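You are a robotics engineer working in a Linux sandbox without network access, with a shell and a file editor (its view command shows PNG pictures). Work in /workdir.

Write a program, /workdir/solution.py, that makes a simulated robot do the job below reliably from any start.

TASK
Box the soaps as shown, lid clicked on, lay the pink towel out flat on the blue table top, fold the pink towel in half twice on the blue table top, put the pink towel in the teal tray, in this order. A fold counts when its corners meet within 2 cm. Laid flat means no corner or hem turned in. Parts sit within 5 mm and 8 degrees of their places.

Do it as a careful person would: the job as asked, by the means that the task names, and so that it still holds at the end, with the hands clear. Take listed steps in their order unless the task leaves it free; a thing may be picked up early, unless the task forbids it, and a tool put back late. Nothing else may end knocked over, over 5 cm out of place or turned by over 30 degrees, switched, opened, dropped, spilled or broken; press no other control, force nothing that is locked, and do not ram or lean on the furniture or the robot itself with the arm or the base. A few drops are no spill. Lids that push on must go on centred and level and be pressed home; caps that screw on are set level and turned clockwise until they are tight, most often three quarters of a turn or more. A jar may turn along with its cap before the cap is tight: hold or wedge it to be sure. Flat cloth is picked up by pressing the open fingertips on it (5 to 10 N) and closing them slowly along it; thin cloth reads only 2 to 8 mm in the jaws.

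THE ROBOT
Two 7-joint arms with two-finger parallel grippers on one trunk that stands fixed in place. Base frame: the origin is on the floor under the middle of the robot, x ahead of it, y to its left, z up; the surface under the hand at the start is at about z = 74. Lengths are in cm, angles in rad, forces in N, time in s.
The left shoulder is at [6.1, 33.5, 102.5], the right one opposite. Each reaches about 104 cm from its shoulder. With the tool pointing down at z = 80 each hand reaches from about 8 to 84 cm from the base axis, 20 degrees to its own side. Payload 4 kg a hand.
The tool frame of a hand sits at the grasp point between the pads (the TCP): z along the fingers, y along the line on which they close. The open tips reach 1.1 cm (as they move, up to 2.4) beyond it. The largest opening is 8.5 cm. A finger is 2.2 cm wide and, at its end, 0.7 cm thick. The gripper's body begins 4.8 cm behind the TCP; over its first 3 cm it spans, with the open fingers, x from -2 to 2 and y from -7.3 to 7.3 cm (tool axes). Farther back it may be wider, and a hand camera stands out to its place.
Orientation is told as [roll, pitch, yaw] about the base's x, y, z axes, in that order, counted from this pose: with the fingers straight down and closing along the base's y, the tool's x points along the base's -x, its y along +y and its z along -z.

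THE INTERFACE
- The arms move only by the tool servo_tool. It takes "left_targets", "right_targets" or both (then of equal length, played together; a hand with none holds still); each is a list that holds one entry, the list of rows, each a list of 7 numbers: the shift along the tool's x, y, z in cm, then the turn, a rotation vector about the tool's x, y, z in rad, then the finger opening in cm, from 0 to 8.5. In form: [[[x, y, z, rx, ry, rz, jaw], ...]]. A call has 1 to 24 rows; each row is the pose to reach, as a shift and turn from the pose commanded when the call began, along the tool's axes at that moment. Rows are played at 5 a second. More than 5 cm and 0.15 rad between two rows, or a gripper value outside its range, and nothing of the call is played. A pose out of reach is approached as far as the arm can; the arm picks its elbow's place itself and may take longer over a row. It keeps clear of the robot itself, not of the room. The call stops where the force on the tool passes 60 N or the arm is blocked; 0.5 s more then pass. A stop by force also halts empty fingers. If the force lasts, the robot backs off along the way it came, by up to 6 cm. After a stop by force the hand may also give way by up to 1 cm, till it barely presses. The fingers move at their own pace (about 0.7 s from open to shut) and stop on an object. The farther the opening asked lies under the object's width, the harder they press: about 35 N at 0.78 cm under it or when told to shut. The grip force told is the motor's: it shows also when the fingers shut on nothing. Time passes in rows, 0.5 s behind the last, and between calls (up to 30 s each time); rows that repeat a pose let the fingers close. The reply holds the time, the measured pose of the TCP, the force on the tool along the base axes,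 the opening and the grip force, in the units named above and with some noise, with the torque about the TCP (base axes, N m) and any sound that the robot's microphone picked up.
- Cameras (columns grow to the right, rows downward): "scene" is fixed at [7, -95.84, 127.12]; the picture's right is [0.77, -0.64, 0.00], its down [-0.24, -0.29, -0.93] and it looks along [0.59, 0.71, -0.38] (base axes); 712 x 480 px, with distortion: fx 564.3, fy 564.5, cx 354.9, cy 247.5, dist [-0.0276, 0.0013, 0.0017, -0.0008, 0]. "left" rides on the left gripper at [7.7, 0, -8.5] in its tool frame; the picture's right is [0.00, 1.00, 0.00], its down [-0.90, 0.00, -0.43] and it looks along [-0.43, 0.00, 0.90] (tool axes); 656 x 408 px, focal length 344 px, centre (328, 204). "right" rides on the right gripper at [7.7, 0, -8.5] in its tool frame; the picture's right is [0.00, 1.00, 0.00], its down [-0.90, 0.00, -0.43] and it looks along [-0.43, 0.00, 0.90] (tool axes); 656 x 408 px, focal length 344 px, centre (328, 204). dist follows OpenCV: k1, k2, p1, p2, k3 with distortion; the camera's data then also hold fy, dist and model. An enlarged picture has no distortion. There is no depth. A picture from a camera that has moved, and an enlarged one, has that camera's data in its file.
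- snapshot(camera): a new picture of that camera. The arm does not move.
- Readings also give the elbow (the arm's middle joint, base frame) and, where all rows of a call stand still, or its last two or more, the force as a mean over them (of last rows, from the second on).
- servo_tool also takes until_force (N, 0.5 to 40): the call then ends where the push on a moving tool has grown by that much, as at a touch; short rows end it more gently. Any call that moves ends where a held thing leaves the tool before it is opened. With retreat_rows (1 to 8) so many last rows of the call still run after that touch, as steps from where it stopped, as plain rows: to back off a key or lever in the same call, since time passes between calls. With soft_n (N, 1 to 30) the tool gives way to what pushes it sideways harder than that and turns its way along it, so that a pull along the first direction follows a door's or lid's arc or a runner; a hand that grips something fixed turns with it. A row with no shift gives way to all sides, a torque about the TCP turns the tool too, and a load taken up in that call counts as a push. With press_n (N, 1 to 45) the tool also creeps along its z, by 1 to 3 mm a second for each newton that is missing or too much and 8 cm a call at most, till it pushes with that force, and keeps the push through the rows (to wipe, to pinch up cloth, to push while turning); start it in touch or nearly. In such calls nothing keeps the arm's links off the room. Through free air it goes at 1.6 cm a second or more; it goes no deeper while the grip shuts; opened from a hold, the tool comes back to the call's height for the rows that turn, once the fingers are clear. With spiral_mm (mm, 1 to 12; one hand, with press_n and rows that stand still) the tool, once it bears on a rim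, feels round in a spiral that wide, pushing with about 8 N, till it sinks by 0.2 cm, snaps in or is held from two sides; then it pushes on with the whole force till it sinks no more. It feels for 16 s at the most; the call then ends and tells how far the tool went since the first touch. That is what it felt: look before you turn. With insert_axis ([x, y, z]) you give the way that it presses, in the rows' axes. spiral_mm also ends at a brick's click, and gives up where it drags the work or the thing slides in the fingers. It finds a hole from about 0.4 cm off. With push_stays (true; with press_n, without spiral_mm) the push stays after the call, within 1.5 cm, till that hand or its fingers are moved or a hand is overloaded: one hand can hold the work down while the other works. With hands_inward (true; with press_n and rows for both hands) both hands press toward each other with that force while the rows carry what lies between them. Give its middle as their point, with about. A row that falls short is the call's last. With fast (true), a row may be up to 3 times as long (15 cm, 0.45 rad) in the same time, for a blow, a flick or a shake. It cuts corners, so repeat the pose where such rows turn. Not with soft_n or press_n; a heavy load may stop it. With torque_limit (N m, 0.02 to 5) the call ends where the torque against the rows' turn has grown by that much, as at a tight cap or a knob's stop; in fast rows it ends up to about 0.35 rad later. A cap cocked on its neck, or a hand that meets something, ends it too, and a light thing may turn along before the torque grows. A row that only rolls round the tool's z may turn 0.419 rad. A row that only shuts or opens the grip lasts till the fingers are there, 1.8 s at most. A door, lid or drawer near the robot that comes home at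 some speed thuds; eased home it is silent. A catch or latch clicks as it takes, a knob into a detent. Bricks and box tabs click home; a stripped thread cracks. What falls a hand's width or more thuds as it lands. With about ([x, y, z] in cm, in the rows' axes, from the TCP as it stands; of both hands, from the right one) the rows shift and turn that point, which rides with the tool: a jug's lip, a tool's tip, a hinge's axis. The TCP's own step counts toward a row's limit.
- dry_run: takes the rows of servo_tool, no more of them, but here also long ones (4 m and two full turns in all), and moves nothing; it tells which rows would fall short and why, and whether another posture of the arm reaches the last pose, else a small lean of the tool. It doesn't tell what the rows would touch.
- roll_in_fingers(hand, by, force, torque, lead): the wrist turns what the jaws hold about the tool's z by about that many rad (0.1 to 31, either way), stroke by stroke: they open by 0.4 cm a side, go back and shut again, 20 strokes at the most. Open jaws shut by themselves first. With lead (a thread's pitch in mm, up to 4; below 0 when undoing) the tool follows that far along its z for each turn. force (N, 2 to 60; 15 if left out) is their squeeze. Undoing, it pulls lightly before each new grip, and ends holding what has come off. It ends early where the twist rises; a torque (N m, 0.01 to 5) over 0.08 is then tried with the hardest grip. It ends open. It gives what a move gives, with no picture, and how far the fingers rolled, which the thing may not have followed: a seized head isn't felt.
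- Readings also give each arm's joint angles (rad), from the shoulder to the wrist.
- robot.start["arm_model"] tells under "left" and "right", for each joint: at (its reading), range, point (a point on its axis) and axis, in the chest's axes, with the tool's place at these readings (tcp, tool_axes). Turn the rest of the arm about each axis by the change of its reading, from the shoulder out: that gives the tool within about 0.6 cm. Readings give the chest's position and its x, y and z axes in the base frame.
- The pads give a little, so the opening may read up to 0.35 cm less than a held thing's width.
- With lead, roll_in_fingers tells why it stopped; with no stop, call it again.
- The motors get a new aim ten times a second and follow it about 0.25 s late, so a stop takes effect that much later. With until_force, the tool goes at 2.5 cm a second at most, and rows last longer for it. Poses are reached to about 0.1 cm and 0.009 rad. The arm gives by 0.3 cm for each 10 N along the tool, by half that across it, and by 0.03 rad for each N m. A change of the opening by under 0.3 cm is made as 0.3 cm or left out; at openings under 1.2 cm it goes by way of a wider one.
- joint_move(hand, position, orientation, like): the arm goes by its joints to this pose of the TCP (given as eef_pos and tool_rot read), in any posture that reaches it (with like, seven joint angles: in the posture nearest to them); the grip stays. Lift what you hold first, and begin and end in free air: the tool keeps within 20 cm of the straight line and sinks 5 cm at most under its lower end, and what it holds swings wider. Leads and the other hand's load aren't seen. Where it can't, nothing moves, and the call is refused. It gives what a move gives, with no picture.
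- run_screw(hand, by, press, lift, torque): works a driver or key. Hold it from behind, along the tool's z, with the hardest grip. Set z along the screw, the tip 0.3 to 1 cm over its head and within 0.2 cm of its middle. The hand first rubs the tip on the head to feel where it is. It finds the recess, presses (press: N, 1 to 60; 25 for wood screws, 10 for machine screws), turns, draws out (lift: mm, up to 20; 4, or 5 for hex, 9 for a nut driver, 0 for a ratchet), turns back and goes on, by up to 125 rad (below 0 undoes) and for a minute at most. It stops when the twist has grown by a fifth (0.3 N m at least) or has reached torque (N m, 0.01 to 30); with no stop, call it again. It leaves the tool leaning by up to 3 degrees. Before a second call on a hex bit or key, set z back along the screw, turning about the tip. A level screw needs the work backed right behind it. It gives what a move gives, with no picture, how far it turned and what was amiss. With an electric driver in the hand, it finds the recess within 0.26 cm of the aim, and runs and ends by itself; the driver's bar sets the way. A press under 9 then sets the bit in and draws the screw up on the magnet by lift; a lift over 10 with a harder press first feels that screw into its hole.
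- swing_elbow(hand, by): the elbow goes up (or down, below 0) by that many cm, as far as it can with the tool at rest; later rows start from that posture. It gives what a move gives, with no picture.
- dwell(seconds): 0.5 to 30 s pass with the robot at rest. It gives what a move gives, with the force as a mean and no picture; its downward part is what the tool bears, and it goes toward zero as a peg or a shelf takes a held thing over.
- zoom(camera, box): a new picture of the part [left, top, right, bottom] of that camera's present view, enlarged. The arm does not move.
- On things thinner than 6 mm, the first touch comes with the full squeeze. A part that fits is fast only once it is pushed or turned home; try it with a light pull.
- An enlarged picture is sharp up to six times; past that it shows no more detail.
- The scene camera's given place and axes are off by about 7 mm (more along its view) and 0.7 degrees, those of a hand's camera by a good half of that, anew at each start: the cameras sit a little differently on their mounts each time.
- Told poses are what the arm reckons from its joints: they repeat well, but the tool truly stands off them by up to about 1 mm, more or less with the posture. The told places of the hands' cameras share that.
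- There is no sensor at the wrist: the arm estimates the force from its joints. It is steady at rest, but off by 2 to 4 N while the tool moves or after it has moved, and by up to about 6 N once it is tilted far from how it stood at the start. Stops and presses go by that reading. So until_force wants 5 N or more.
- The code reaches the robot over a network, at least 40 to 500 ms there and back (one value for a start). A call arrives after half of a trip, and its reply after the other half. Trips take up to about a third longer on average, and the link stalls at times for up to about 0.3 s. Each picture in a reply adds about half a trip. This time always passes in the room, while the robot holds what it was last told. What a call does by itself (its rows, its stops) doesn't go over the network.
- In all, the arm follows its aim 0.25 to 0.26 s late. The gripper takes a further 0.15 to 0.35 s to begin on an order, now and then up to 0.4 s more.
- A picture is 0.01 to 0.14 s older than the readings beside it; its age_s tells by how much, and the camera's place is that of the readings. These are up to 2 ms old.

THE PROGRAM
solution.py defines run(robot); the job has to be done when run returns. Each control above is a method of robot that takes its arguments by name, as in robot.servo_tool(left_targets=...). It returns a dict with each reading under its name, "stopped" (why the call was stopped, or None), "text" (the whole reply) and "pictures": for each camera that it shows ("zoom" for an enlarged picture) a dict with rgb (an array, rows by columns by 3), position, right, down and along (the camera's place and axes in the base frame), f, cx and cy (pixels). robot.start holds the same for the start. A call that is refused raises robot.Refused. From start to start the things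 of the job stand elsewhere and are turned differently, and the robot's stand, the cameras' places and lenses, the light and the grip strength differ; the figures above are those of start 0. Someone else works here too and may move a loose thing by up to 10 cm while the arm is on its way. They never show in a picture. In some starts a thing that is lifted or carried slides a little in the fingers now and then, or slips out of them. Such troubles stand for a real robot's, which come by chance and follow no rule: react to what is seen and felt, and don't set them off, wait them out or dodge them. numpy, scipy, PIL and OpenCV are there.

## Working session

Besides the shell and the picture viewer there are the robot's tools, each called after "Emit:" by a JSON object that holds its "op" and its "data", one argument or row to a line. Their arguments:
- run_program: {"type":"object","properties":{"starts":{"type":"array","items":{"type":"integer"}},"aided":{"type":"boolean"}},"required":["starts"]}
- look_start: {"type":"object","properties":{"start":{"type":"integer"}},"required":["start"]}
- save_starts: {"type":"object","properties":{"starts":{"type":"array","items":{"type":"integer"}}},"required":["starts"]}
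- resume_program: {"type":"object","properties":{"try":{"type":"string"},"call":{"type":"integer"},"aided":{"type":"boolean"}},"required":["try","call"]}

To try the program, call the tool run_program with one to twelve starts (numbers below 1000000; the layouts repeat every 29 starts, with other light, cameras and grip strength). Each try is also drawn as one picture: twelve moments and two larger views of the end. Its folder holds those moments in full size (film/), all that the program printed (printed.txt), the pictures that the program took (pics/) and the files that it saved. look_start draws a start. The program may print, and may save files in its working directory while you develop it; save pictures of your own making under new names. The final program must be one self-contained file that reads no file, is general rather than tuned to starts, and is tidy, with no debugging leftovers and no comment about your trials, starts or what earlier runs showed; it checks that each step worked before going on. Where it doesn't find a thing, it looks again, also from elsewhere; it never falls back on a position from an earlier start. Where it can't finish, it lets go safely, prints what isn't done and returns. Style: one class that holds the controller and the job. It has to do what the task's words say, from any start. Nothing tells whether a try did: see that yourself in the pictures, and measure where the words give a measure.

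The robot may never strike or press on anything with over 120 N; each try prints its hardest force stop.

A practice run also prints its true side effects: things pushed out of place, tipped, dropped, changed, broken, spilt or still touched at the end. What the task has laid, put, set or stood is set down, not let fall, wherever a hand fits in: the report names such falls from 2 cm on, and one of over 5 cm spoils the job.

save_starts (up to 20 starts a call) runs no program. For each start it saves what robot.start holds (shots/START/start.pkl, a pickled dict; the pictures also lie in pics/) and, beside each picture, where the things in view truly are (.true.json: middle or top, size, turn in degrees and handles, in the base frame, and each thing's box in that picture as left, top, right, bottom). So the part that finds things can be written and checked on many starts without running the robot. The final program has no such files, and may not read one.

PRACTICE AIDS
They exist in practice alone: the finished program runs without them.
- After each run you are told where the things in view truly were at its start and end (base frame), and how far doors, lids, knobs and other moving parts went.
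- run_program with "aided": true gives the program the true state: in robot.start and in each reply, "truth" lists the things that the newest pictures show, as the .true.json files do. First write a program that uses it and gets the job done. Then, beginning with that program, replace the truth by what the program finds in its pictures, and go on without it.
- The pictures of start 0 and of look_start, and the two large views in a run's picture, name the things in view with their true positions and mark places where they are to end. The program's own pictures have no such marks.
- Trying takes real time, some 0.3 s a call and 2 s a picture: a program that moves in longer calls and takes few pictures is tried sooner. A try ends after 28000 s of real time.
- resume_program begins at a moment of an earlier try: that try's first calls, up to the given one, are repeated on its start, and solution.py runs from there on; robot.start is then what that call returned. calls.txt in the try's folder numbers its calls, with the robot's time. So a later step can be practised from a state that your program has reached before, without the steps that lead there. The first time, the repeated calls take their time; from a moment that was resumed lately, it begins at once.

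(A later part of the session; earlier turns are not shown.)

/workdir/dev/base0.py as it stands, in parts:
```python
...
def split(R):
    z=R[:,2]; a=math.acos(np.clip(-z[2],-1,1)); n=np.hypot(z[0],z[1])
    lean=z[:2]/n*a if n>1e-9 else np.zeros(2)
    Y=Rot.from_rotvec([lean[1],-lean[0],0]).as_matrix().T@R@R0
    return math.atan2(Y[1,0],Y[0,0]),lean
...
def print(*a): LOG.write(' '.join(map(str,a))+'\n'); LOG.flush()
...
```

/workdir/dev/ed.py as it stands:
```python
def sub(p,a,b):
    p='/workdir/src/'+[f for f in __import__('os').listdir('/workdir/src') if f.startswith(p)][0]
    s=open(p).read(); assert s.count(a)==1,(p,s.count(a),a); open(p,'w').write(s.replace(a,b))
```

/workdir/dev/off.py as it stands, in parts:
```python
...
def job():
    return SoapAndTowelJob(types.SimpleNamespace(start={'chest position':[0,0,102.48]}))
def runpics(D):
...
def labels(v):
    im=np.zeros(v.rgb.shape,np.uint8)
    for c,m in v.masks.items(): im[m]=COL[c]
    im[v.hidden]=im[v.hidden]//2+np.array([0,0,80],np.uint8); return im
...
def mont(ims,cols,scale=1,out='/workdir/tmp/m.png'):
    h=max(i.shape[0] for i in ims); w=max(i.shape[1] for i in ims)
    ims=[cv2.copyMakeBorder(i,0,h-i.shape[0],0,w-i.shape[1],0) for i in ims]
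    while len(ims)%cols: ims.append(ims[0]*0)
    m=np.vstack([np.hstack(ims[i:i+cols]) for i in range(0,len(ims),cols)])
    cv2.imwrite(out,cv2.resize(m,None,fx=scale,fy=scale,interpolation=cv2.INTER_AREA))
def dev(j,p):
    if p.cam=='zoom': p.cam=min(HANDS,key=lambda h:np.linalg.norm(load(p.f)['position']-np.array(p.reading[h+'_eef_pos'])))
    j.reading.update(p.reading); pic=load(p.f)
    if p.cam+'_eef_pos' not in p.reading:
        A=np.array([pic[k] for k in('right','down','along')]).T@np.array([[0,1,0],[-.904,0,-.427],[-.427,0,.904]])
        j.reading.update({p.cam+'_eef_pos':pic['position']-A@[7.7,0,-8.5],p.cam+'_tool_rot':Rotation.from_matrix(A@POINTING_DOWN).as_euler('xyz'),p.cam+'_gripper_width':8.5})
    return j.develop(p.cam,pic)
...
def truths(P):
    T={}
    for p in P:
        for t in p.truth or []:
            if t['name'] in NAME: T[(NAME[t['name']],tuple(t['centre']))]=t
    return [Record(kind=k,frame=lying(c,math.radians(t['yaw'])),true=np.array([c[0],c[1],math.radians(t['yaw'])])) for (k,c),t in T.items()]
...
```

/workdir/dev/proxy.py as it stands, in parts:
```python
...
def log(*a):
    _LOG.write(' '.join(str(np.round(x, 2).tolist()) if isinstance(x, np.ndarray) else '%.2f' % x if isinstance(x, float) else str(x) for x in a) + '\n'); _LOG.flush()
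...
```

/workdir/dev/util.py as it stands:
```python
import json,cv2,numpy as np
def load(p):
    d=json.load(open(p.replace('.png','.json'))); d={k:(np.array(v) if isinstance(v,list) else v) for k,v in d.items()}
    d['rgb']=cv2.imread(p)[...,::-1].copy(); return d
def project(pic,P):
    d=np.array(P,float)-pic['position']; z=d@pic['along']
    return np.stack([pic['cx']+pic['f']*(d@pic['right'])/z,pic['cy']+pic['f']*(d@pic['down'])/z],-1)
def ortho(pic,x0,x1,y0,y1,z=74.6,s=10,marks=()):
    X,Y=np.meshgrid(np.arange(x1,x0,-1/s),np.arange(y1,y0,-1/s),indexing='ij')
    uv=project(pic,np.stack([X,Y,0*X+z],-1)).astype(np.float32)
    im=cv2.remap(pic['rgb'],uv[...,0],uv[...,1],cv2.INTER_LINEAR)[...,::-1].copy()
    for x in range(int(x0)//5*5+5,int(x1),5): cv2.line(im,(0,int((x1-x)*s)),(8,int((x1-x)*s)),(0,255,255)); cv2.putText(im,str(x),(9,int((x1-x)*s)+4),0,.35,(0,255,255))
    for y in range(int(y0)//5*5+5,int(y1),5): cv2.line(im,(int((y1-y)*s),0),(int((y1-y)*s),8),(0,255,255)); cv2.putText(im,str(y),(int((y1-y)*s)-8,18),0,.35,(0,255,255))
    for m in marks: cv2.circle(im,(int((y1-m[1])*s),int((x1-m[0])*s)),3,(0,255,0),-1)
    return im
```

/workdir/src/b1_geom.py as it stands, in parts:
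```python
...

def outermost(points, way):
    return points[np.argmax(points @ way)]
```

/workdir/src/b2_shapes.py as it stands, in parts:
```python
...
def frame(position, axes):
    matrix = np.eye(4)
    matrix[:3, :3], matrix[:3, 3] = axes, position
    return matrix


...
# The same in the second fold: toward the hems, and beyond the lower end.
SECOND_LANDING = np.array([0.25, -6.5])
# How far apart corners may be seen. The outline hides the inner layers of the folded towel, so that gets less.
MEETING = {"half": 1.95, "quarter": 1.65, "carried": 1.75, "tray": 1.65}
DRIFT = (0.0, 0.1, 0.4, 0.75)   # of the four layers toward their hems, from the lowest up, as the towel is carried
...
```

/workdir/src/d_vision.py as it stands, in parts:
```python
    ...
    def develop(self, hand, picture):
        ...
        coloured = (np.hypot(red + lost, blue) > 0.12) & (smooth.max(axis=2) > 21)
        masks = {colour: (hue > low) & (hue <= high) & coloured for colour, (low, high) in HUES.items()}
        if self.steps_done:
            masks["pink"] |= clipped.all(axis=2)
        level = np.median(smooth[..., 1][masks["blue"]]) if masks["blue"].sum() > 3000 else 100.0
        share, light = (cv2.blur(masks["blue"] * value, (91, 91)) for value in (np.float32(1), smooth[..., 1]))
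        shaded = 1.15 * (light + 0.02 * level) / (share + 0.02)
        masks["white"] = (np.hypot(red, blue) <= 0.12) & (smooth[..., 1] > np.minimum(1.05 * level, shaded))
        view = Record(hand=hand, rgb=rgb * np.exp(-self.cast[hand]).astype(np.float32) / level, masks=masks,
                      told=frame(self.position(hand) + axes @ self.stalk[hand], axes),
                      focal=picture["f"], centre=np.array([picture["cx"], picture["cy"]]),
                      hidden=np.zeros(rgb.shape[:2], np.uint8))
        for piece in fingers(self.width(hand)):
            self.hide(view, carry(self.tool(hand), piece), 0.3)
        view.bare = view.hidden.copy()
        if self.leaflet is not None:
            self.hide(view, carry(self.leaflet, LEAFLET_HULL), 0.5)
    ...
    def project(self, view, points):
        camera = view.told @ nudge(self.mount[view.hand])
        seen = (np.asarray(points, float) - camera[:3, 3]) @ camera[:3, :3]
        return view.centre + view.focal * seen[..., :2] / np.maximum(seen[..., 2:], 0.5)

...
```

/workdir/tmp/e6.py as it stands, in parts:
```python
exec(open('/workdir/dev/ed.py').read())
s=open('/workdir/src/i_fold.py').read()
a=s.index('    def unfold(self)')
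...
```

```bash
cd /workdir; cat src/i_fold.py src/j_tray.py src/k_job.py; cat dev/gain.py dev/off.py
```

```text
    # ------------------------------------------------------------------ folding

    def carry_over(self, bites, goals, rise, landing, power=1.0, stages=range(1, 9)):
        """Carries the pinched hem over in an arc of eight stages."""
        def waypoint(bite, way, stage):
            share = (1 - math.cos(stage * PI / 8)) / 2
            return dict(at=[*bite.shut + way * share, landing + rise * abs(math.sin(PI * share)) ** power],
                        lean=bite.lean * (1 - share) + 0.14 * unit(way) * share)

        self.lead({hand: [waypoint(bite, goals[hand] - bite.shut, stage) for stage in stages]
                   for hand, bite in bites.items()}, pace=2)

    def lay_hem(self, outwards, jaw):
        """One finger of each hand pins the cloth down while the other, as it opens, brushes the hem out flat."""
        force = self.bear_down(outwards, 4)
        self.move({hand: [dict(by=[*outward * (jaw - 0.5) / 2, 0], jaw=jaw)] for hand, outward in outwards.items()},
                  rows=int(2.2 * jaw), rest=2, press_n=force)
        self.move({hand: [dict(by=[0, 0, 2]), dict(by=[0, 0, 7])] for hand in outwards}, pace=2)

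    def lean_along_hem(self, hand, bite, along):
        """Leans the hand out along the hem, which leaves the bite as it is, till it reaches there."""
        step = 0.04 * along * np.sign(along @ (bite.open - self.shoulder[hand][:2]))
        for _ in range(7):
            if not self.reaches(hand, [*bite.open, TABLE + 3], bite.lean):
                bite.lean, bite.open, bite.shut = bite.lean + step, bite.open - 2.2 * step, bite.shut - 2.2 * step

    def fold_forward(self, corners):
        """Lays the far hem on the near one. Gives each side's lower and upper corner, or None where they do not meet.

        The upper layer goes a little to the right, since the second fold will push its left end out.
        """
        def goals(targets):
            return {hand: target + LANDING[hand][0] * along - LANDING[hand][1] * inwards[hand]
                    for hand, target in zip(HANDS, targets)}

        along = unit(corners[1] - corners[0])
        inwards = dict(zip(HANDS, map(unit, corners[:2] - corners[[3, 2]])))
        outwards = {hand: np.array([-leftward(along), -SIDE[hand] * along]) for hand in HANDS}
        inset = 1.6 * unit(corners[2] - corners[3])
        bites = {hand: self.hem_bite(far + SIDE[hand] * inset, inwards[hand], -SIDE[hand] * PI / 2)
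                 for hand, far in zip(HANDS, corners[[3, 2]])}
        for hand in HANDS:
            self.lean_along_hem(hand, bites[hand], along)
        if self.pinch(bites, 8, TABLE + 4.5):
            return None
        self.carry_over(bites, goals(corners), 9, TABLE + 3.7, stages=range(1, 6))
        # Pinching drags the towel, so the near corners are looked for anew.
        lower = []
        for hand, near in zip(HANDS, corners):
            cloth, _ = self.trace_corner(self.look(hand), near, outwards[hand], TABLE + 0.7)
            seen = outermost(cloth, outwards[hand].sum(axis=0))
            lower.append(seen if np.linalg.norm(seen - near) < 3 else near)
        # What a side has lost in length has gone into the bite, and stands out beyond the fingers.
        surplus = np.clip(TOWEL[1] - np.linalg.norm(lower - corners[[3, 2]], axis=1), 0, 1.3)
        self.carry_over(bites, goals(lower + np.outer(surplus, leftward(along))), 9, TABLE + 3.7, stages=range(6, 9))
        self.lay_hem(inwards, 5)
        ends = {hand: self.layer_corners(hand, near, outwards[hand], TABLE + 1.4, [near])
                for hand, near in zip(HANDS, lower)}
        if not all(self.corners_meet(end, "half") for end in ends.values()):
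            return None
        return {hand: end[:2] for hand, end in ends.items()}

    def fold_sideways(self, corners, ends):
        """Lays the left end on the right one; tells whether the four corners meet."""
        start, end = np.array([0.58, 0.42]) @ corners[[[0, 3], [1, 2]]]
        inward = unit(end - start)
        outwards = np.array([-leftward(inward), inward])
        bites = {"left": self.hem_bite(start, inward, PI, 4.5, 6.0, 0.05)}
        if self.pinch(bites, 8, TABLE + 4.6):
            return False
        lower = ends["right"] + self.see_corner("right", ends["right"][1], outwards, TABLE + 1.3)[1] - ends["right"][1]
        self.stand_by("right")
        mirrored = outwards @ (start - ends["left"].mean(axis=0)) * [1, -1]
        goal = lower.mean(axis=0) + (mirrored + SECOND_LANDING) @ outwards
        self.carry_over(bites, {"left": goal}, 12, TABLE + 4.9, 0.5)
        self.lay_hem({"left": inward}, OPEN)
        self.stand_by("left")
        # The inner layer keeps its distance from the hem of the top one, and its end is pushed out.
        inner = np.array([outwards[0] @ (ends["left"][1] - ends["left"][0]), 2.0])
        layers = self.layer_corners("right", lower[1], outwards, TABLE + 2.6, lower, [inner])
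        carried = layers[:4] + np.outer(DRIFT, outwards[0])
        return self.corners_meet(layers, "quarter") and self.corners_meet(carried, "carried")

    def fold_twice(self, corners):
        """Gives the folded towel's corners, or None where a fold has not come out."""
        ends = self.fold_forward(corners)
        half = ends and self.see_rectangle(HALF, TABLE + 1.1)
        quarter = half and self.fold_sideways(half.corners, ends) and self.see_rectangle(QUARTER, TABLE + 1.6)
        return quarter.corners if quarter else None

    def see_rectangle(self, size, height):
        """The towel's shape, if it has about this size."""
        self.stand_by("right")
        shape = self.quadrangle(self.see_towel(height))
        return shape if abs(shape.sides - np.tile(size, 2)).max() < 2 and shape.stray < 2 else None

    def top_bite(self, hand, point, line, jaw):
        """A bite along this line with both fingers on the cloth: the wider it is, the more layers it catches."""
        return Record(open=point, shut=point, jaw=jaw, lean=np.zeros(2),
                      yaw=nearest(bearing(line) + PI / 2, self.easy_yaw(hand, point), PI))

    def unfold(self):
        """Turns the top layers back, so that the towel can be laid out anew."""
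        self.stand_by("right")
        shape, hands = self.quadrangle(self.see_towel(TABLE + 1.2)), HANDS
        if abs(shape.sides - np.tile(QUARTER, 2)).max() < 6:
            start, end = np.array([0.4, 0.6]) @ shape.corners[[[1, 2], [0, 3]]]
            self.turn_back({"left": (start, unit(end - start))}, TOWEL[0], TABLE + 2.4, 4.4)
            shape = self.quadrangle(self.see_towel(TABLE + 1.2))
            # Where the inner layer has stayed behind, the left corner is bare already.
            hands = HANDS if shape.stray < 2 else ["right"]
        if abs(shape.sides - np.tile(HALF, 2)).max() < 7:
            along, corners = unit(shape.corners[1] - shape.corners[0]), dict(zip(HANDS, shape.corners))
            self.turn_back({hand: (corners[hand] + 3 * SIDE[hand] * along, leftward(along)) for hand in hands},
                           TOWEL[1], TABLE + 1.2, 3.4)

    def turn_back(self, hems, span, top, jaw):
        """Each hand takes the upper cloth behind a point of its hem and lays it open, this far across."""
        depth = 3.8
        for wider in (0, 0.4, 0.8):
            bites = {hand: self.top_bite(hand, point + depth * inward, inward, jaw + wider)
                     for hand, (point, inward) in hems.items()}
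            if not self.pinch(bites, 6, top + 3.2):
                limits = self.far_line() - depth, self.lane + TOWEL[0] / 2
                goals = {hand: np.minimum(point + (span - depth) * inward, limits)
                         for hand, (point, inward) in hems.items()}
                self.carry_over(bites, goals, 0.32 * span, top + 2.5)
                self.move({hand: [dict(jaw=3.5), dict(by=[0, 0, 0.5]), dict(by=[*depth * inward, 0])]
                           for hand, (_, inward) in hems.items()}, rows=3)
                self.release(bites)
                break
        self.stand_by("right")

    # ------------------------------------------------------------------ into the tray

    def put_in_tray(self, corners):
        """Tells whether the folded towel has come to lie in the tray as it was."""
        self.find_tray()
        self.stand_by("right")
        length = np.linalg.norm(corners[1] - corners[0])
        corners = self.bring_to_edge(corners, length)
        if corners is None or not self.take_folded(corners):
            self.release(["right"])
            return False
        self.lay_in_tray(corners, length)
        return self.lies_in_tray()

    def lies_in_tray(self):
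        """Looks whether all of the towel is within the rim, with its corners together."""
        view, middle = self.find_tray(), self.tray.frame[:2, 3]
        towel = self.trace_towel([view], self.cells(middle - 25, middle + 25, TRAY_FLOOR + 1.5))
        if towel is None:
            return False
        self.cloth, way = towel.area, heading(self.tray_way())
        if self.beyond_rim(towel.outline).max() > 0 or not 0.78 < len(towel.area) / np.prod(QUARTER) < 1.2:
            return False
        outwards = np.array([-way, leftward(way)])
        corner = outermost(towel.outline, outwards.sum(axis=0))
        return self.corners_meet(self.layer_corners("right", corner, outwards, TRAY_FLOOR + 2.6), "tray")

    def tray_way(self):
        """The bearing of the tray's length, away from the robot."""
        return nearest(yaw_of(self.tray.frame) + PI / 2, 0, PI)

    def swivel(self, middle, facing, goal):
        """With the open fingertips, turns the end that faces so toward the robot and slides the towel to the goal."""
        yaw = nearest(facing + PI / 2, self.easy_yaw("left", middle) + nearest(facing - PI, 0) / 2, PI)
        twist = nearest(PI - facing, 0)
        self.get_ready("left")
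        self.travel("left", [*middle, 86], yaw, jaw=OPEN)
        self.go("left", dict(at=[*middle, TABLE + 4.4]), pace=2)
        force = self.bear_down(["left"], 5)
        height = self.position("left")[2]
        spot = [max(middle[0], self.table.near + 13) if abs(twist) > 0.5 else middle[0], goal[1], height]
        self.go("left", dict(at=spot), dict(yaw=yaw + twist / 2), dict(yaw=yaw + twist), dict(at=[*goal, height]),
                pace=0.6, rows=2 + int(6 * abs(twist)), rest=1, press_n=force)
        self.go("left", dict(by=[0, 0, 1.5]), dict(by=[0, 0, 7]), pace=2)

    def bring_to_edge(self, corners, length):
        """Brings the folded towel's open end over the table's edge; gives its corners there, or None."""
        goal = np.array([self.table.near - OVERHANG + length / 2, -3.0])
        middle, facing = corners.mean(axis=0), bearing(corners[1] + corners[2] - corners[0] - corners[3])
        for _ in range(4):
            self.swivel(middle, facing, goal)
            corners = self.quadrangle(self.see_towel(TABLE + 1.6, 9)).corners
            facing = bearing(corners[0] + corners[1] - corners[2] - corners[3])
            middle = corners[2:].mean(axis=0)
            middle += heading(facing) * (length / 2 + (corners[3] - middle) @ heading(facing))
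            if abs(middle[0] - goal[0]) < 0.7 and abs(middle[1] - goal[1]) < 3 and abs(nearest(facing - PI, 0)) < 0.12:
                return corners
        return None

    @staticmethod
    def scoop_pose(finger, yaw, jaw, lean):
        """The waypoint at which a hand that leans this way has its upper fingertip at this point."""
        axis = tool_axes(0, heading(yaw) * lean)[:, 2]
        across = np.array([*heading(yaw) * math.cos(lean), math.sin(lean)])
        return dict(at=np.asarray(finger) - across * max(jaw, 1.6) / 2 - axis * tip_length(jaw), yaw=yaw - PI / 2,
                    lean=heading(yaw) * lean, jaw=jaw)

    def take_folded(self, corners):
        """Takes all layers of the overhanging end between the fingers and lifts them; tells whether they hang."""
        def pose(x, z, jaw, lean=0.9):
            return self.scoop_pose([self.table.near + x, corners[0, 1] - GRIP_INSET, TABLE + z], 0, jaw, lean)

        def beside_edge(jaw, z=3.0, lean=0.9):
            return pose(max(jaw, 1.6) * math.cos(lean) - 0.5, z, jaw, lean)

        self.stand_by("left")
        self.stand_by("right")
        self.go("right", pose(8, 22, OPEN, 0.3), pose(2, 10, OPEN))
        self.go("right", pose(1, 3.2, OPEN), pace=2, until_force=15)
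        self.go("right", beside_edge(OPEN), pace=0.6, until_force=10)
        # The lower finger rises along the table's edge, so that it lifts the drooping layers and does not tuck them.
        self.go("right", beside_edge(3.0), rows=14, rest=1)
        # The layers keep their ends together only if they are clamped with about the bend that they are let go with.
        lean = self.tray_lean() + 0.15
        self.go("right", beside_edge(2.8, 2.3, lean), rows=8, rest=1)
        for _ in range(3):
            if self.go("right", beside_edge(1.6, 1.8, lean), beside_edge(0, 1.8, lean), rows=4, rest=2):
                break
        return self.lead({"right": [pose(1, 5, 0, lean), pose(5, 11, 0, lean), pose(12, 16, 0, 0.5)]}, pace=1.5)

    def tray_lean(self):
        """How far the hand may lean in the tray before its wrist comes too near the shoulder."""
        return np.clip((self.tray.frame[0, 3] - 37.5) / WRIST, 0.25, 0.6)

    def lay_in_tray(self, corners, length):
        """Lowers the hanging towel into the tray, far end first, and draws the fingers out from it."""
        def pose(x, y, z, lean=self.tray_lean(), jaw=0.0):
            finger = carry(lying(self.tray.frame[:2, 3], self.tray_way(), TRAY_FLOOR), [x, y, z])
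            return self.scoop_pose(finger, self.tray_way(), jaw, lean)

        aside = np.linalg.norm(corners[3] - corners[2]) / 2 - GRIP_INSET + 0.3
        end = OVERHANG + 1.7 - length / 2
        for _ in range(3):
            before = self.tray.frame
            self.lead({"right": [pose(4, aside, 19, 0.25)]}, pace=2)
            found = self.refit(self.without_towel(self.look("right")), self.tray)
            if found and np.linalg.norm((self.tray.frame - before)[:2, 3]) < 2:
                break
        self.lead({"right": [pose(7, -4, 19, 0.3), pose(7, -4, 16, 0.3)]}, pace=1.5)
        self.lead({"right": [pose(4.5, -1.5, 14, 0.4), pose(1, 1.2, 10.5)]}, pace=1.0)
        self.lead({"right": [pose(end + 1.5, aside - 0.7, 5), pose(end, aside, 2.4)]}, pace=1.0)
        self.go("right", pose(end, aside, 1.8), pace=0.3, until_force=8)
        opening = [pose(end, aside, 1.8, math.asin(1.4 / (jaw + 0.7)), jaw) for jaw in np.arange(2, 6.1, 0.5)]
        self.go("right", *opening, rows=2, rest=2)
        self.go("right", dict(by=[0, 0, 2]), dict(by=[0, 0, 9]), pace=1.5)

    # ------------------------------------------------------------------ the job

    def work(self):
        try:
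            self.survey()
            self.stand_by("right")
            self.box_soaps()
            self.finish_towel()
        except Exception as trouble:
            print("Stopped:", trouble)
        try:
            self.clear_hands()
        except self.robot.Refused as trouble:
            print("The hands are not clear:", trouble)
        if self.steps_done < len(STEPS):
            print("Not done:", "; ".join(STEPS[self.steps_done:]))

    def finish_towel(self):
        """Does the towel's steps in their order, and begins again with the first where one has not come out."""
        for self.attempt in range(ATTEMPTS):
            self.steps_done = 1
            flat = self.spread_towel()
            self.steps_done = 2
            folded = self.fold_twice(flat)
            if folded is None:
                self.unfold()
                continue
            self.steps_done = 3
            if self.put_in_tray(folded):
                self.steps_done = 4
                return
        raise RuntimeError("the towel's corners do not stay together")

    def clear_hands(self):
        """Sets down what is still held and draws both hands back."""
        if self.held is not None:
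            self.put_aside()
        for hand in HANDS:
            if self.jaw[hand] == 0 and self.hold_cloth([hand]):
                self.trail(hand)
        for hand in HANDS:
            self.stand_by(hand)


def run(robot):
    SoapAndTowelJob(robot).work()
exec(open('/workdir/dev/off.py').read())
import re
from multiprocessing import Pool
cv2.setNumThreads(1)
_load=load; G=[1]
def load(f):
    d=_load(f); d['rgb']=np.clip(d['rgb']*G[0],0,255).astype(np.uint8); return d
def one(a):
    D,target=a
    try:
        L=open(D+'/log.txt').read(); n=int(re.search(r'DUMP flat1 call (\d+)',L)[1]); G[0]=1; j,P=restore(D,'flat1')
        p=[p for p in P if p.n<=n][-1]; v=dev(j,p); lv=np.median(_load(p.f)['rgb'][...,1][v.masks['blue']])
        G[0]=target/lv if target else 1
        cells=j.cells((j.table.near-3,-60),(j.table.near+52,j.table.left),74.5)
        s=j.quadrangle(j.trace_towel([dev(j,p)],cells)); T=np.array([t for t in p.truth if t['name']=='pink towel'][0]['own_corners'])[:,:2]
        o=['flat %s err %.2f'%(j.is_spread(s,1),np.linalg.norm(s.corners[:,None]-T,axis=2).min(1).max())]
        k=job(); Q=[p for p in P if p.n>0][:8]; V=[dev(k,p) for p in Q]; k.study(V[::2],V[1::2]); T=truths(Q)
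        for t in k.loose+[k.dish,k.tray]:
            if t is None: o.append('NONE'); continue
            c=[u for u in T if u.kind==t.kind]
            if not c: o.append(t.kind+'?'); continue
            t.true=min(c,key=lambda u:np.linalg.norm(u.true[:2]-t.frame[:2,3])).true; o.append('%s%.2f/%.2f'%(t.kind[0],np.hypot(*err(t)[:2]),t.match))
        o.append('cloth %d near %.1f'%(len(k.cloth),k.table.near)); o.append('leaf %s'%np.round(k.leaflet[:2,3],1))
        return '%s g%.2f n=%d %s'%(D[-3:],G[0],len(k.loose),' '.join(o))
    except Exception as e: return '%s %s ERR %r'%(D,target,e)
if __name__=='__main__':
    A=[(d,t) for d in sorted(glob.glob('/workdir/runs/'+sys.argv[1])) for t in map(int,sys.argv[2:])]
    with Pool(8) as p:
        for r in p.imap(one,A): print(r)
import sys,glob,time,pickle,types,os,json; sys.path.insert(0,'/workdir/dev')
import os as _o; _o.path.exists("/workdir/tmp/m.png") and _o.remove("/workdir/tmp/m.png")
from util import load
_F=[f for f in sorted(glob.glob('/workdir/src/*.py'))]
exec(''.join(open(f).read() for f in _F))
def job():
    return SoapAndTowelJob(types.SimpleNamespace(start={'chest position':[0,0,102.48]}))
def runpics(D):
    S=pickle.load(open(D+'/shots.pkl','rb')); F=sorted(glob.glob(D+'/pics/*.png'),key=lambda f:(int(f.split('/')[-1].split('_')[0]),f)); out=[]
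    k=0
    for s in S:
        for c in sorted(s['cams']):
            f=F[k]; k+=1
            assert c in f,(c,f)
            out.append(Record(f=f,cam=c,truth=s['truth'],reading=s['reading'],n=s['n']))
    return out
COL={'pink':(180,100,255),'blue':(160,80,30),'teal':(200,200,0),'green':(0,200,0),'yellow':(0,220,255),'white':(255,255,255)}
def labels(v):
    im=np.zeros(v.rgb.shape,np.uint8)
    for c,m in v.masks.items(): im[m]=COL[c]
    im[v.hidden]=im[v.hidden]//2+np.array([0,0,80],np.uint8); return im
def bgr(v): return np.clip(v.rgb[...,::-1]*100,0,255).astype(np.uint8).copy()
def mont(ims,cols,scale=1,out='/workdir/tmp/m.png'):
    h=max(i.shape[0] for i in ims); w=max(i.shape[1] for i in ims)
    ims=[cv2.copyMakeBorder(i,0,h-i.shape[0],0,w-i.shape[1],0) for i in ims]
    while len(ims)%cols: ims.append(ims[0]*0)
    m=np.vstack([np.hstack(ims[i:i+cols]) for i in range(0,len(ims),cols)])
    cv2.imwrite(out,cv2.resize(m,None,fx=scale,fy=scale,interpolation=cv2.INTER_AREA))
def dev(j,p):
    if p.cam=='zoom': p.cam=min(HANDS,key=lambda h:np.linalg.norm(load(p.f)['position']-np.array(p.reading[h+'_eef_pos'])))
    j.reading.update(p.reading); pic=load(p.f)
    if p.cam+'_eef_pos' not in p.reading:
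        A=np.array([pic[k] for k in('right','down','along')]).T@np.array([[0,1,0],[-.904,0,-.427],[-.427,0,.904]])
        j.reading.update({p.cam+'_eef_pos':pic['position']-A@[7.7,0,-8.5],p.cam+'_tool_rot':Rotation.from_matrix(A@POINTING_DOWN).as_euler('xyz'),p.cam+'_gripper_width':8.5})
    return j.develop(p.cam,pic)
NAME={'soap dish':'dish','soap dish lid':'lid','drain grid':'grid','green soap':'soap','teal tray':'tray'}
def truths(P):
    T={}
    for p in P:
        for t in p.truth or []:
            if t['name'] in NAME: T[(NAME[t['name']],tuple(t['centre']))]=t
    return [Record(kind=k,frame=lying(c,math.radians(t['yaw'])),true=np.array([c[0],c[1],math.radians(t['yaw'])])) for (k,c),t in T.items()]
def err(t): return np.round([*(t.frame[:2,3]-t.true[:2]),math.degrees(nearest(yaw_of(t.frame)-t.true[2],0,PI))],2).tolist()
def draw(j,v,things,im=None,s=1):
    im=bgr(v) if im is None else im
    im=cv2.resize(im,None,fx=s,fy=s,interpolation=cv2.INTER_CUBIC)
    for t in things:
        for pc in KINDS[t.kind].pieces:
            h=cv2.convexHull(((j.project(v,carry(t.frame,pc))+.5)*s-.5).astype(np.float32))
            cv2.polylines(im,[np.clip(h*16,-1e5,1e5).astype(np.int32)],True,(0,0,255),1,cv2.LINE_AA,4)
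    c,_=cv2.findContours(cv2.resize(v.hidden,None,fx=s,fy=s),0,1); cv2.drawContours(im,c,-1,(0,255,0),1)
    return im
def restore(D,name='boxed'):
    P=runpics(D); j=job(); vars(j).update(pickle.load(open(D+'/'+name+'.pkl','rb'))); return j,P
def topview(j,v,c,z,R=22,s=10):
    x,y=np.meshgrid(np.arange(R,-R,-1/s),np.arange(R,-R,-1/s),indexing='ij')
    im=np.clip(j.sample(v.rgb,j.project(v,np.stack([x+c[0],y+c[1],x*0+z],-1)))[...,::-1]*110,0,255).astype(np.uint8).copy()
    return im,lambda q:(int(round((R-(q[1]-c[1]))*s)),int(round((R-(q[0]-c[0]))*s)))
def show_towel(j,v,tw,C=None,z=75,R=22,s=10):
    im,px=topview(j,v,tw.area.mean(0),z,R,s)
    for q in tw.outline[::3]: cv2.circle(im,px(q),1,(255,255,0),-1)
    for k in tw.stripes: cv2.circle(im,px(tw.outline[k]),5,(255,0,0),2)
    for k in j.likeliest_hem(tw,[]): cv2.arrowedLine(im,px(tw.outline[k]),px(tw.outline[k]+3*tw.inward[k]),(0,0,255),2); cv2.putText(im,'%.1f'%tw.bend[k],px(tw.outline[k]+5*tw.inward[k]),0,0.4,(0,0,0))
    for i,q in enumerate(C if C is not None else []): cv2.circle(im,px(q),3,(0,255,0),-1); cv2.putText(im,'%d'%i,px(q),0,0.45,(0,255,255))
    return im
```

```bash
cd /workdir; ls runs | tail -30 | tr '\n' ' '; ls shots | tr '\n' ' '; cat > tmp/lv.py <<'E'
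exec(open('/workdir/dev/off.py').read())
seen={}
for D in sorted(glob.glob('/workdir/runs/*')):
    F=sorted(glob.glob(D+'/pics/*.png'),key=lambda f:(int(f.split('/')[-1].split('_')[0]),f))
    s=D.split('/')[-1].split('_',1)[1]
    if s in seen: continue
    o=[]
    for cam in ('left','right'):
        f=[f for f in F if cam in f and not f.split('/')[-1].startswith('000')][:3]
        l=[]
        for g in f:
            im=cv2.imread(g).astype(float)+3; b,gr,r=im[...,0],im[...,1],im[...,2]
            m=(np.log(b/r)>0.15)&(np.log(b/gr)>-0.4*np.log(r/gr)-0.02)&(np.log(r/gr)<-0.04)&(gr>45)
            if m.sum()>3000: l.append(int(np.median(gr[m])))
        o.append(l)
    if o[0]: seen[s]=o
for s,o in sorted(seen.items(),key=lambda a:-max(a[1][0]+a[1][1])): print(s,o)
E
python3 tmp/lv.py | head -70
```

```text
055_start66 055_start67 055_start68 055_start70 056_start60 057_start61 058_start101 058_start87 058_start88 058_start89 058_start90 058_start91 058_start92 058_start93 058_start94 058_start96 058_start97 058_start98 059_start120 059_start121 059_start122 059_start123 059_start124 059_start125 059_start126 059_start127 059_start128 059_start129 059_start130 059_start131 0 1 10 11 12 13 14 15 2 3 4 5 6 7 8 9 start131 [[158, 146, 117], [154, 139, 134]]
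start120 [[140, 127, 115], [150, 130, 135]]
start87 [[140, 128, 119], [147, 132, 135]]
start92 [[142, 144, 128], [139, 116, 116]]
start122 [[134, 138, 129], [143, 134, 120]]
start14 [[132, 123, 143], [118, 119, 116]]
start70 [[143, 133, 111], [118, 115, 115]]
start30 [[142, 124, 123], [127, 120, 118]]
start94 [[127, 123, 127], [139, 132, 142]]
start8 [[113, 98, 101], [139, 118, 129]]
start1 [[126, 136, 108], [123, 117, 122]]
start29 [[130, 109, 113], [136, 121, 126]]
start13 [[127, 135, 113], [136, 132, 129]]
start98 [[135, 132, 113], [123, 119, 123]]
start130 [[132, 135, 124], [103, 116, 114]]
start121 [[133, 128, 111], [126, 115, 116]]
start91 [[114, 131, 110], [117, 116, 118]]
start126 [[126, 115, 106], [131, 120, 126]]
start2 [[122, 105], [126, 112, 130]]
start68 [[130, 120, 89], [123, 112, 110]]
start61 [[113, 118, 112], [117, 128, 120]]
start67 [[108, 112, 94], [128, 112, 118]]
start4 [[117, 116, 106], [122, 127, 127]]
start12 [[107, 106, 94], [126, 107, 108]]
start89 [[105, 118, 99], [126, 108, 108]]
start63 [[112, 122, 110], [125, 110, 117]]
start101 [[125, 111, 100], [114, 97, 116]]
start66 [[124, 111, 105], [106, 97, 104]]
start90 [[123, 114, 95], [124, 115, 113]]
start123 [[103, 103, 90], [121, 111, 124]]
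start124 [[115, 110, 97], [124, 117, 111]]
start127 [[100, 105, 92], [124, 113, 116]]
start64 [[115, 123], [105, 93, 99]]
start93 [[123, 120], [119, 104, 91]]
start97 [[123, 114, 101], [119, 104, 113]]
start129 [[123, 108, 91], [106, 99, 109]]
start5 [[121], [110, 108]]
start7 [[99], [121, 106]]
start58 [[112, 104, 97], [116, 116, 116]]
start128 [[115, 116, 103], [112, 101, 111]]
start15 [[115, 108, 94], [109, 109, 106]]
start65 [[113, 107, 115], [115, 115, 100]]
start96 [[112, 115, 95], [114, 94, 113]]
start9 [[114, 103, 101], [103, 106, 98]]
start88 [[110, 110, 98], [113, 102, 97]]
start0 [[112], []]
start209 [[80, 82, 75], [112, 106, 95]]
start31 [[112, 95, 105], [103, 96, 100]]
start11 [[105, 105, 95], [100, 95, 109]]
start10 [[104, 90, 87], [102, 100, 108]]
start35 [[75, 81], [106, 101, 83]]
start180 [[83, 88, 93], [106, 87, 93]]
start3 [[104, 100, 94], []]
start6 [[88, 94, 104], []]
start60 [[89, 84, 79], [102, 104, 102]]
start151 [[77, 80, 103], [96, 98, 88]]
start125 [[97, 103, 86], [97, 96, 91]]
```

```bash
cd /workdir; cat > tmp/sg.py <<'E'
exec(open('/workdir/dev/off.py').read())
_load=load; G=[1]
def load(f):
    d=_load(f); d['rgb']=np.clip(d['rgb']*G[0],0,255).astype(np.uint8); return d
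D='/workdir/runs/059_start131'; P=runpics(D); Q=[p for p in P if p.n>0][:8]; ims=[]
T=[t for t in truths(Q) if t.kind=='soap']
for g in (1,1.1,1.25):
    G[0]=g; k=job(); V=[dev(k,p) for p in Q]
    for p,v in list(zip(Q,V))[::2][:3]:
        raw=load(p.f)['rgb']
        for t in T:
            u=k.project(v,t.frame[:3,3]+[0,0,2.5]).astype(int)
            if 0<=u[0]<656 and 0<=u[1]<408: print(g,p.n,raw[u[1],u[0]],[c for c,m in v.masks.items() if m[u[1],u[0]]],np.round(k.cast['left'],2))
    ims+=[load(Q[0].f)['rgb'][...,::-1].copy(),labels(V[0])]
mont(ims,2,0.8)
E
python3 tmp/sg.py
```

```text
1 4 [175 226 176] ['green'] [-0.02  0.   -0.06]
1 4 [239 253 243] ['white'] [-0.02  0.   -0.06]
1 7 [222 255 223] ['green'] [-0.02  0.   -0.06]
1 11 [148 192 148] ['green'] [-0.02  0.   -0.06]
1 11 [187 232 187] ['green'] [-0.02  0.   -0.06]
1.1 4 [192 248 193] ['green'] [-0.02  0.   -0.06]
1.1 4 [255 255 255] ['white'] [-0.02  0.   -0.06]
1.1 7 [244 255 245] ['white'] [-0.02  0.   -0.06]
1.1 11 [162 211 162] ['green'] [-0.02  0.   -0.06]
1.1 11 [205 255 205] ['green'] [-0.02  0.   -0.06]
1.25 4 [218 255 220] ['green'] [-0.02  0.   -0.06]
1.25 4 [255 255 255] ['white'] [-0.02  0.   -0.06]
1.25 7 [255 255 255] ['white'] [-0.02  0.   -0.06]
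1.25 11 [185 240 185] ['green'] [-0.02  0.   -0.06]
1.25 11 [233 255 233] ['white'] [-0.02  0.   -0.06]
```

View /workdir/tmp/m.png

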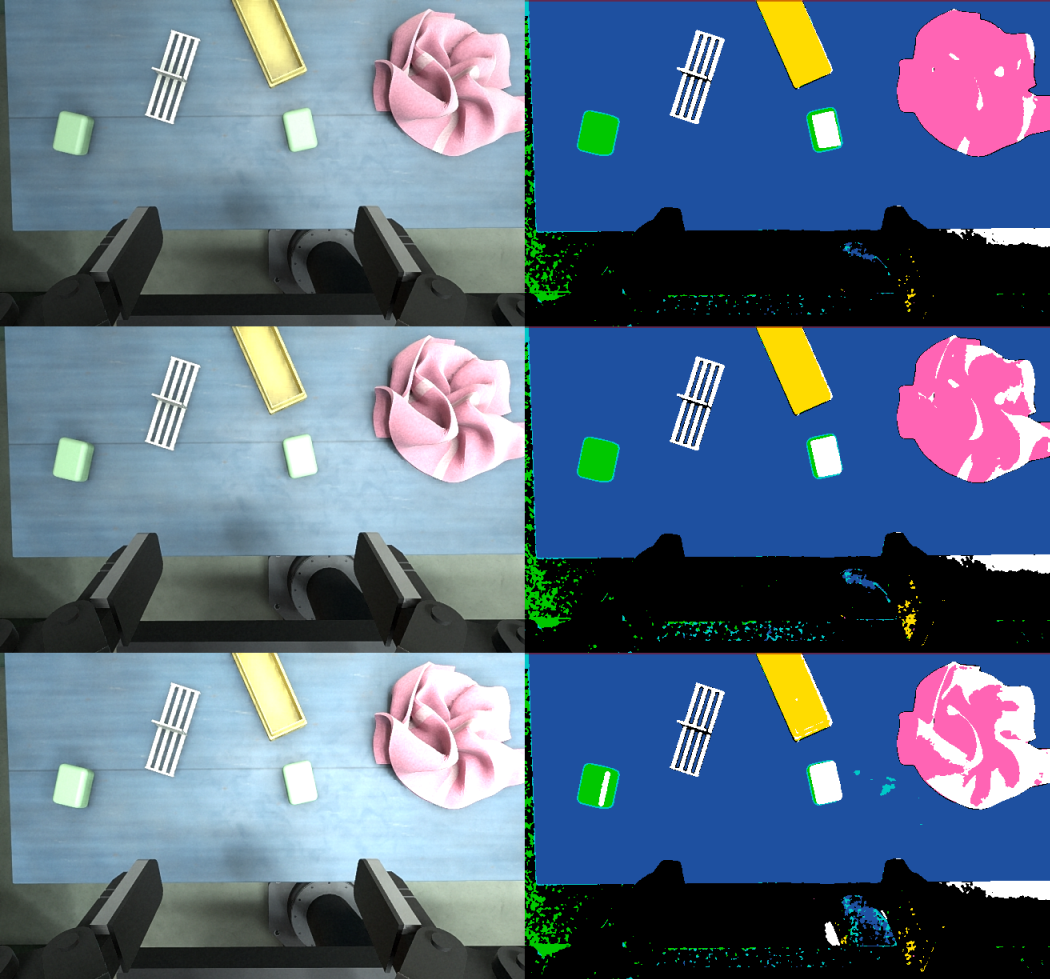

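```bash
cd /workdir; cp -r src bak/src_0950; cat > tmp/e1.py <<'E'
exec(open('/workdir/dev/ed.py').read())
sub('d_','''        view = Record(hand=hand, rgb=rgb''','''        masks["green"] |= masks["white"] & patches_ringed_by(masks["white"] & (smooth[..., 1] > 230), masks["green"])
        view = Record(hand=hand, rgb=rgb''')
sub('b1','''def outermost(''','''def patches_ringed_by(mask, ring):
    """The broad patches of the mask, a little widened, that have much of this other mask around them."""
    patches, count = ndimage.label(cv2.morphologyEx(mask.astype(np.uint8), cv2.MORPH_OPEN, np.ones((15, 15))))
    widened = ndimage.maximum_filter(patches, 11)
    ringed, rim = (np.bincount(widened[part & ~mask], minlength=count + 1) for part in (ring, ~mask))
    return (ringed > 0.2 * rim)[widened] & (widened > 0)


def outermost(''')
sub('b2','SECOND_LANDING = np.array([0.25, -6.5])','SECOND_LANDING = np.array([0.15, -6.3])')
sub('b2','"quarter": 1.65, "carried": 1.75, "tray": 1.65','"quarter": 1.7, "carried": 1.8, "tray": 1.55')
E
python3 tmp/e1.py; python3 tmp/sg.py; time python3 dev/gain.py '059_start131' 0 170 195
```

```text
1 4 [175 226 176] ['green'] [-0.02  0.   -0.06]
1 4 [239 253 243] ['green', 'white'] [-0.02  0.   -0.06]
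1 7 [222 255 223] ['green'] [-0.02  0.   -0.06]
1 11 [148 192 148] ['green'] [-0.02  0.   -0.06]
1 11 [187 232 187] ['green'] [-0.02  0.   -0.06]
1.1 4 [192 248 193] ['green'] [-0.02  0.   -0.06]
1.1 4 [255 255 255] ['green', 'white'] [-0.02  0.   -0.06]
1.1 7 [244 255 245] ['green', 'white'] [-0.02  0.   -0.06]
1.1 11 [162 211 162] ['green'] [-0.02  0.   -0.06]
1.1 11 [205 255 205] ['green'] [-0.02  0.   -0.06]
1.25 4 [218 255 220] ['green'] [-0.02  0.   -0.06]
1.25 4 [255 255 255] ['white'] [-0.02  0.   -0.06]
1.25 7 [255 255 255] ['green', 'white'] [-0.02  0.   -0.06]
1.25 11 [185 240 185] ['green'] [-0.02  0.   -0.06]
1.25 11 [233 255 233] ['green', 'white'] [-0.02  0.   -0.06]
131 g1.00 n=4 flat True err 0.33 g0.04/0.98 s0.06/1.00 s0.04/1.00 l0.09/0.88 d0.04/0.99 t0.02/0.97 cloth 334 near 29.2 leaf [67.8 -5.4]
131 g1.10 n=4 flat True err 0.36 g0.04/0.98 s0.06/1.00 s0.05/1.00 l0.08/0.89 d0.04/0.96 t0.02/0.97 cloth 333 near 29.2 leaf [67.8 -5.6]
131 g1.27 n=4 flat True err 0.33 g0.05/0.98 s0.06/1.00 s0.05/0.92 l0.07/0.86 d0.05/0.78 t0.02/0.96 cloth 315 near 29.2 leaf [67.8 -5.4]
real	0m27.506s
user	0m51.047s
sys	0m2.569s
```

View /workdir/tmp/m.png

```text
The path /workdir/tmp/m.png does not exist. Please provide a valid path.
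```

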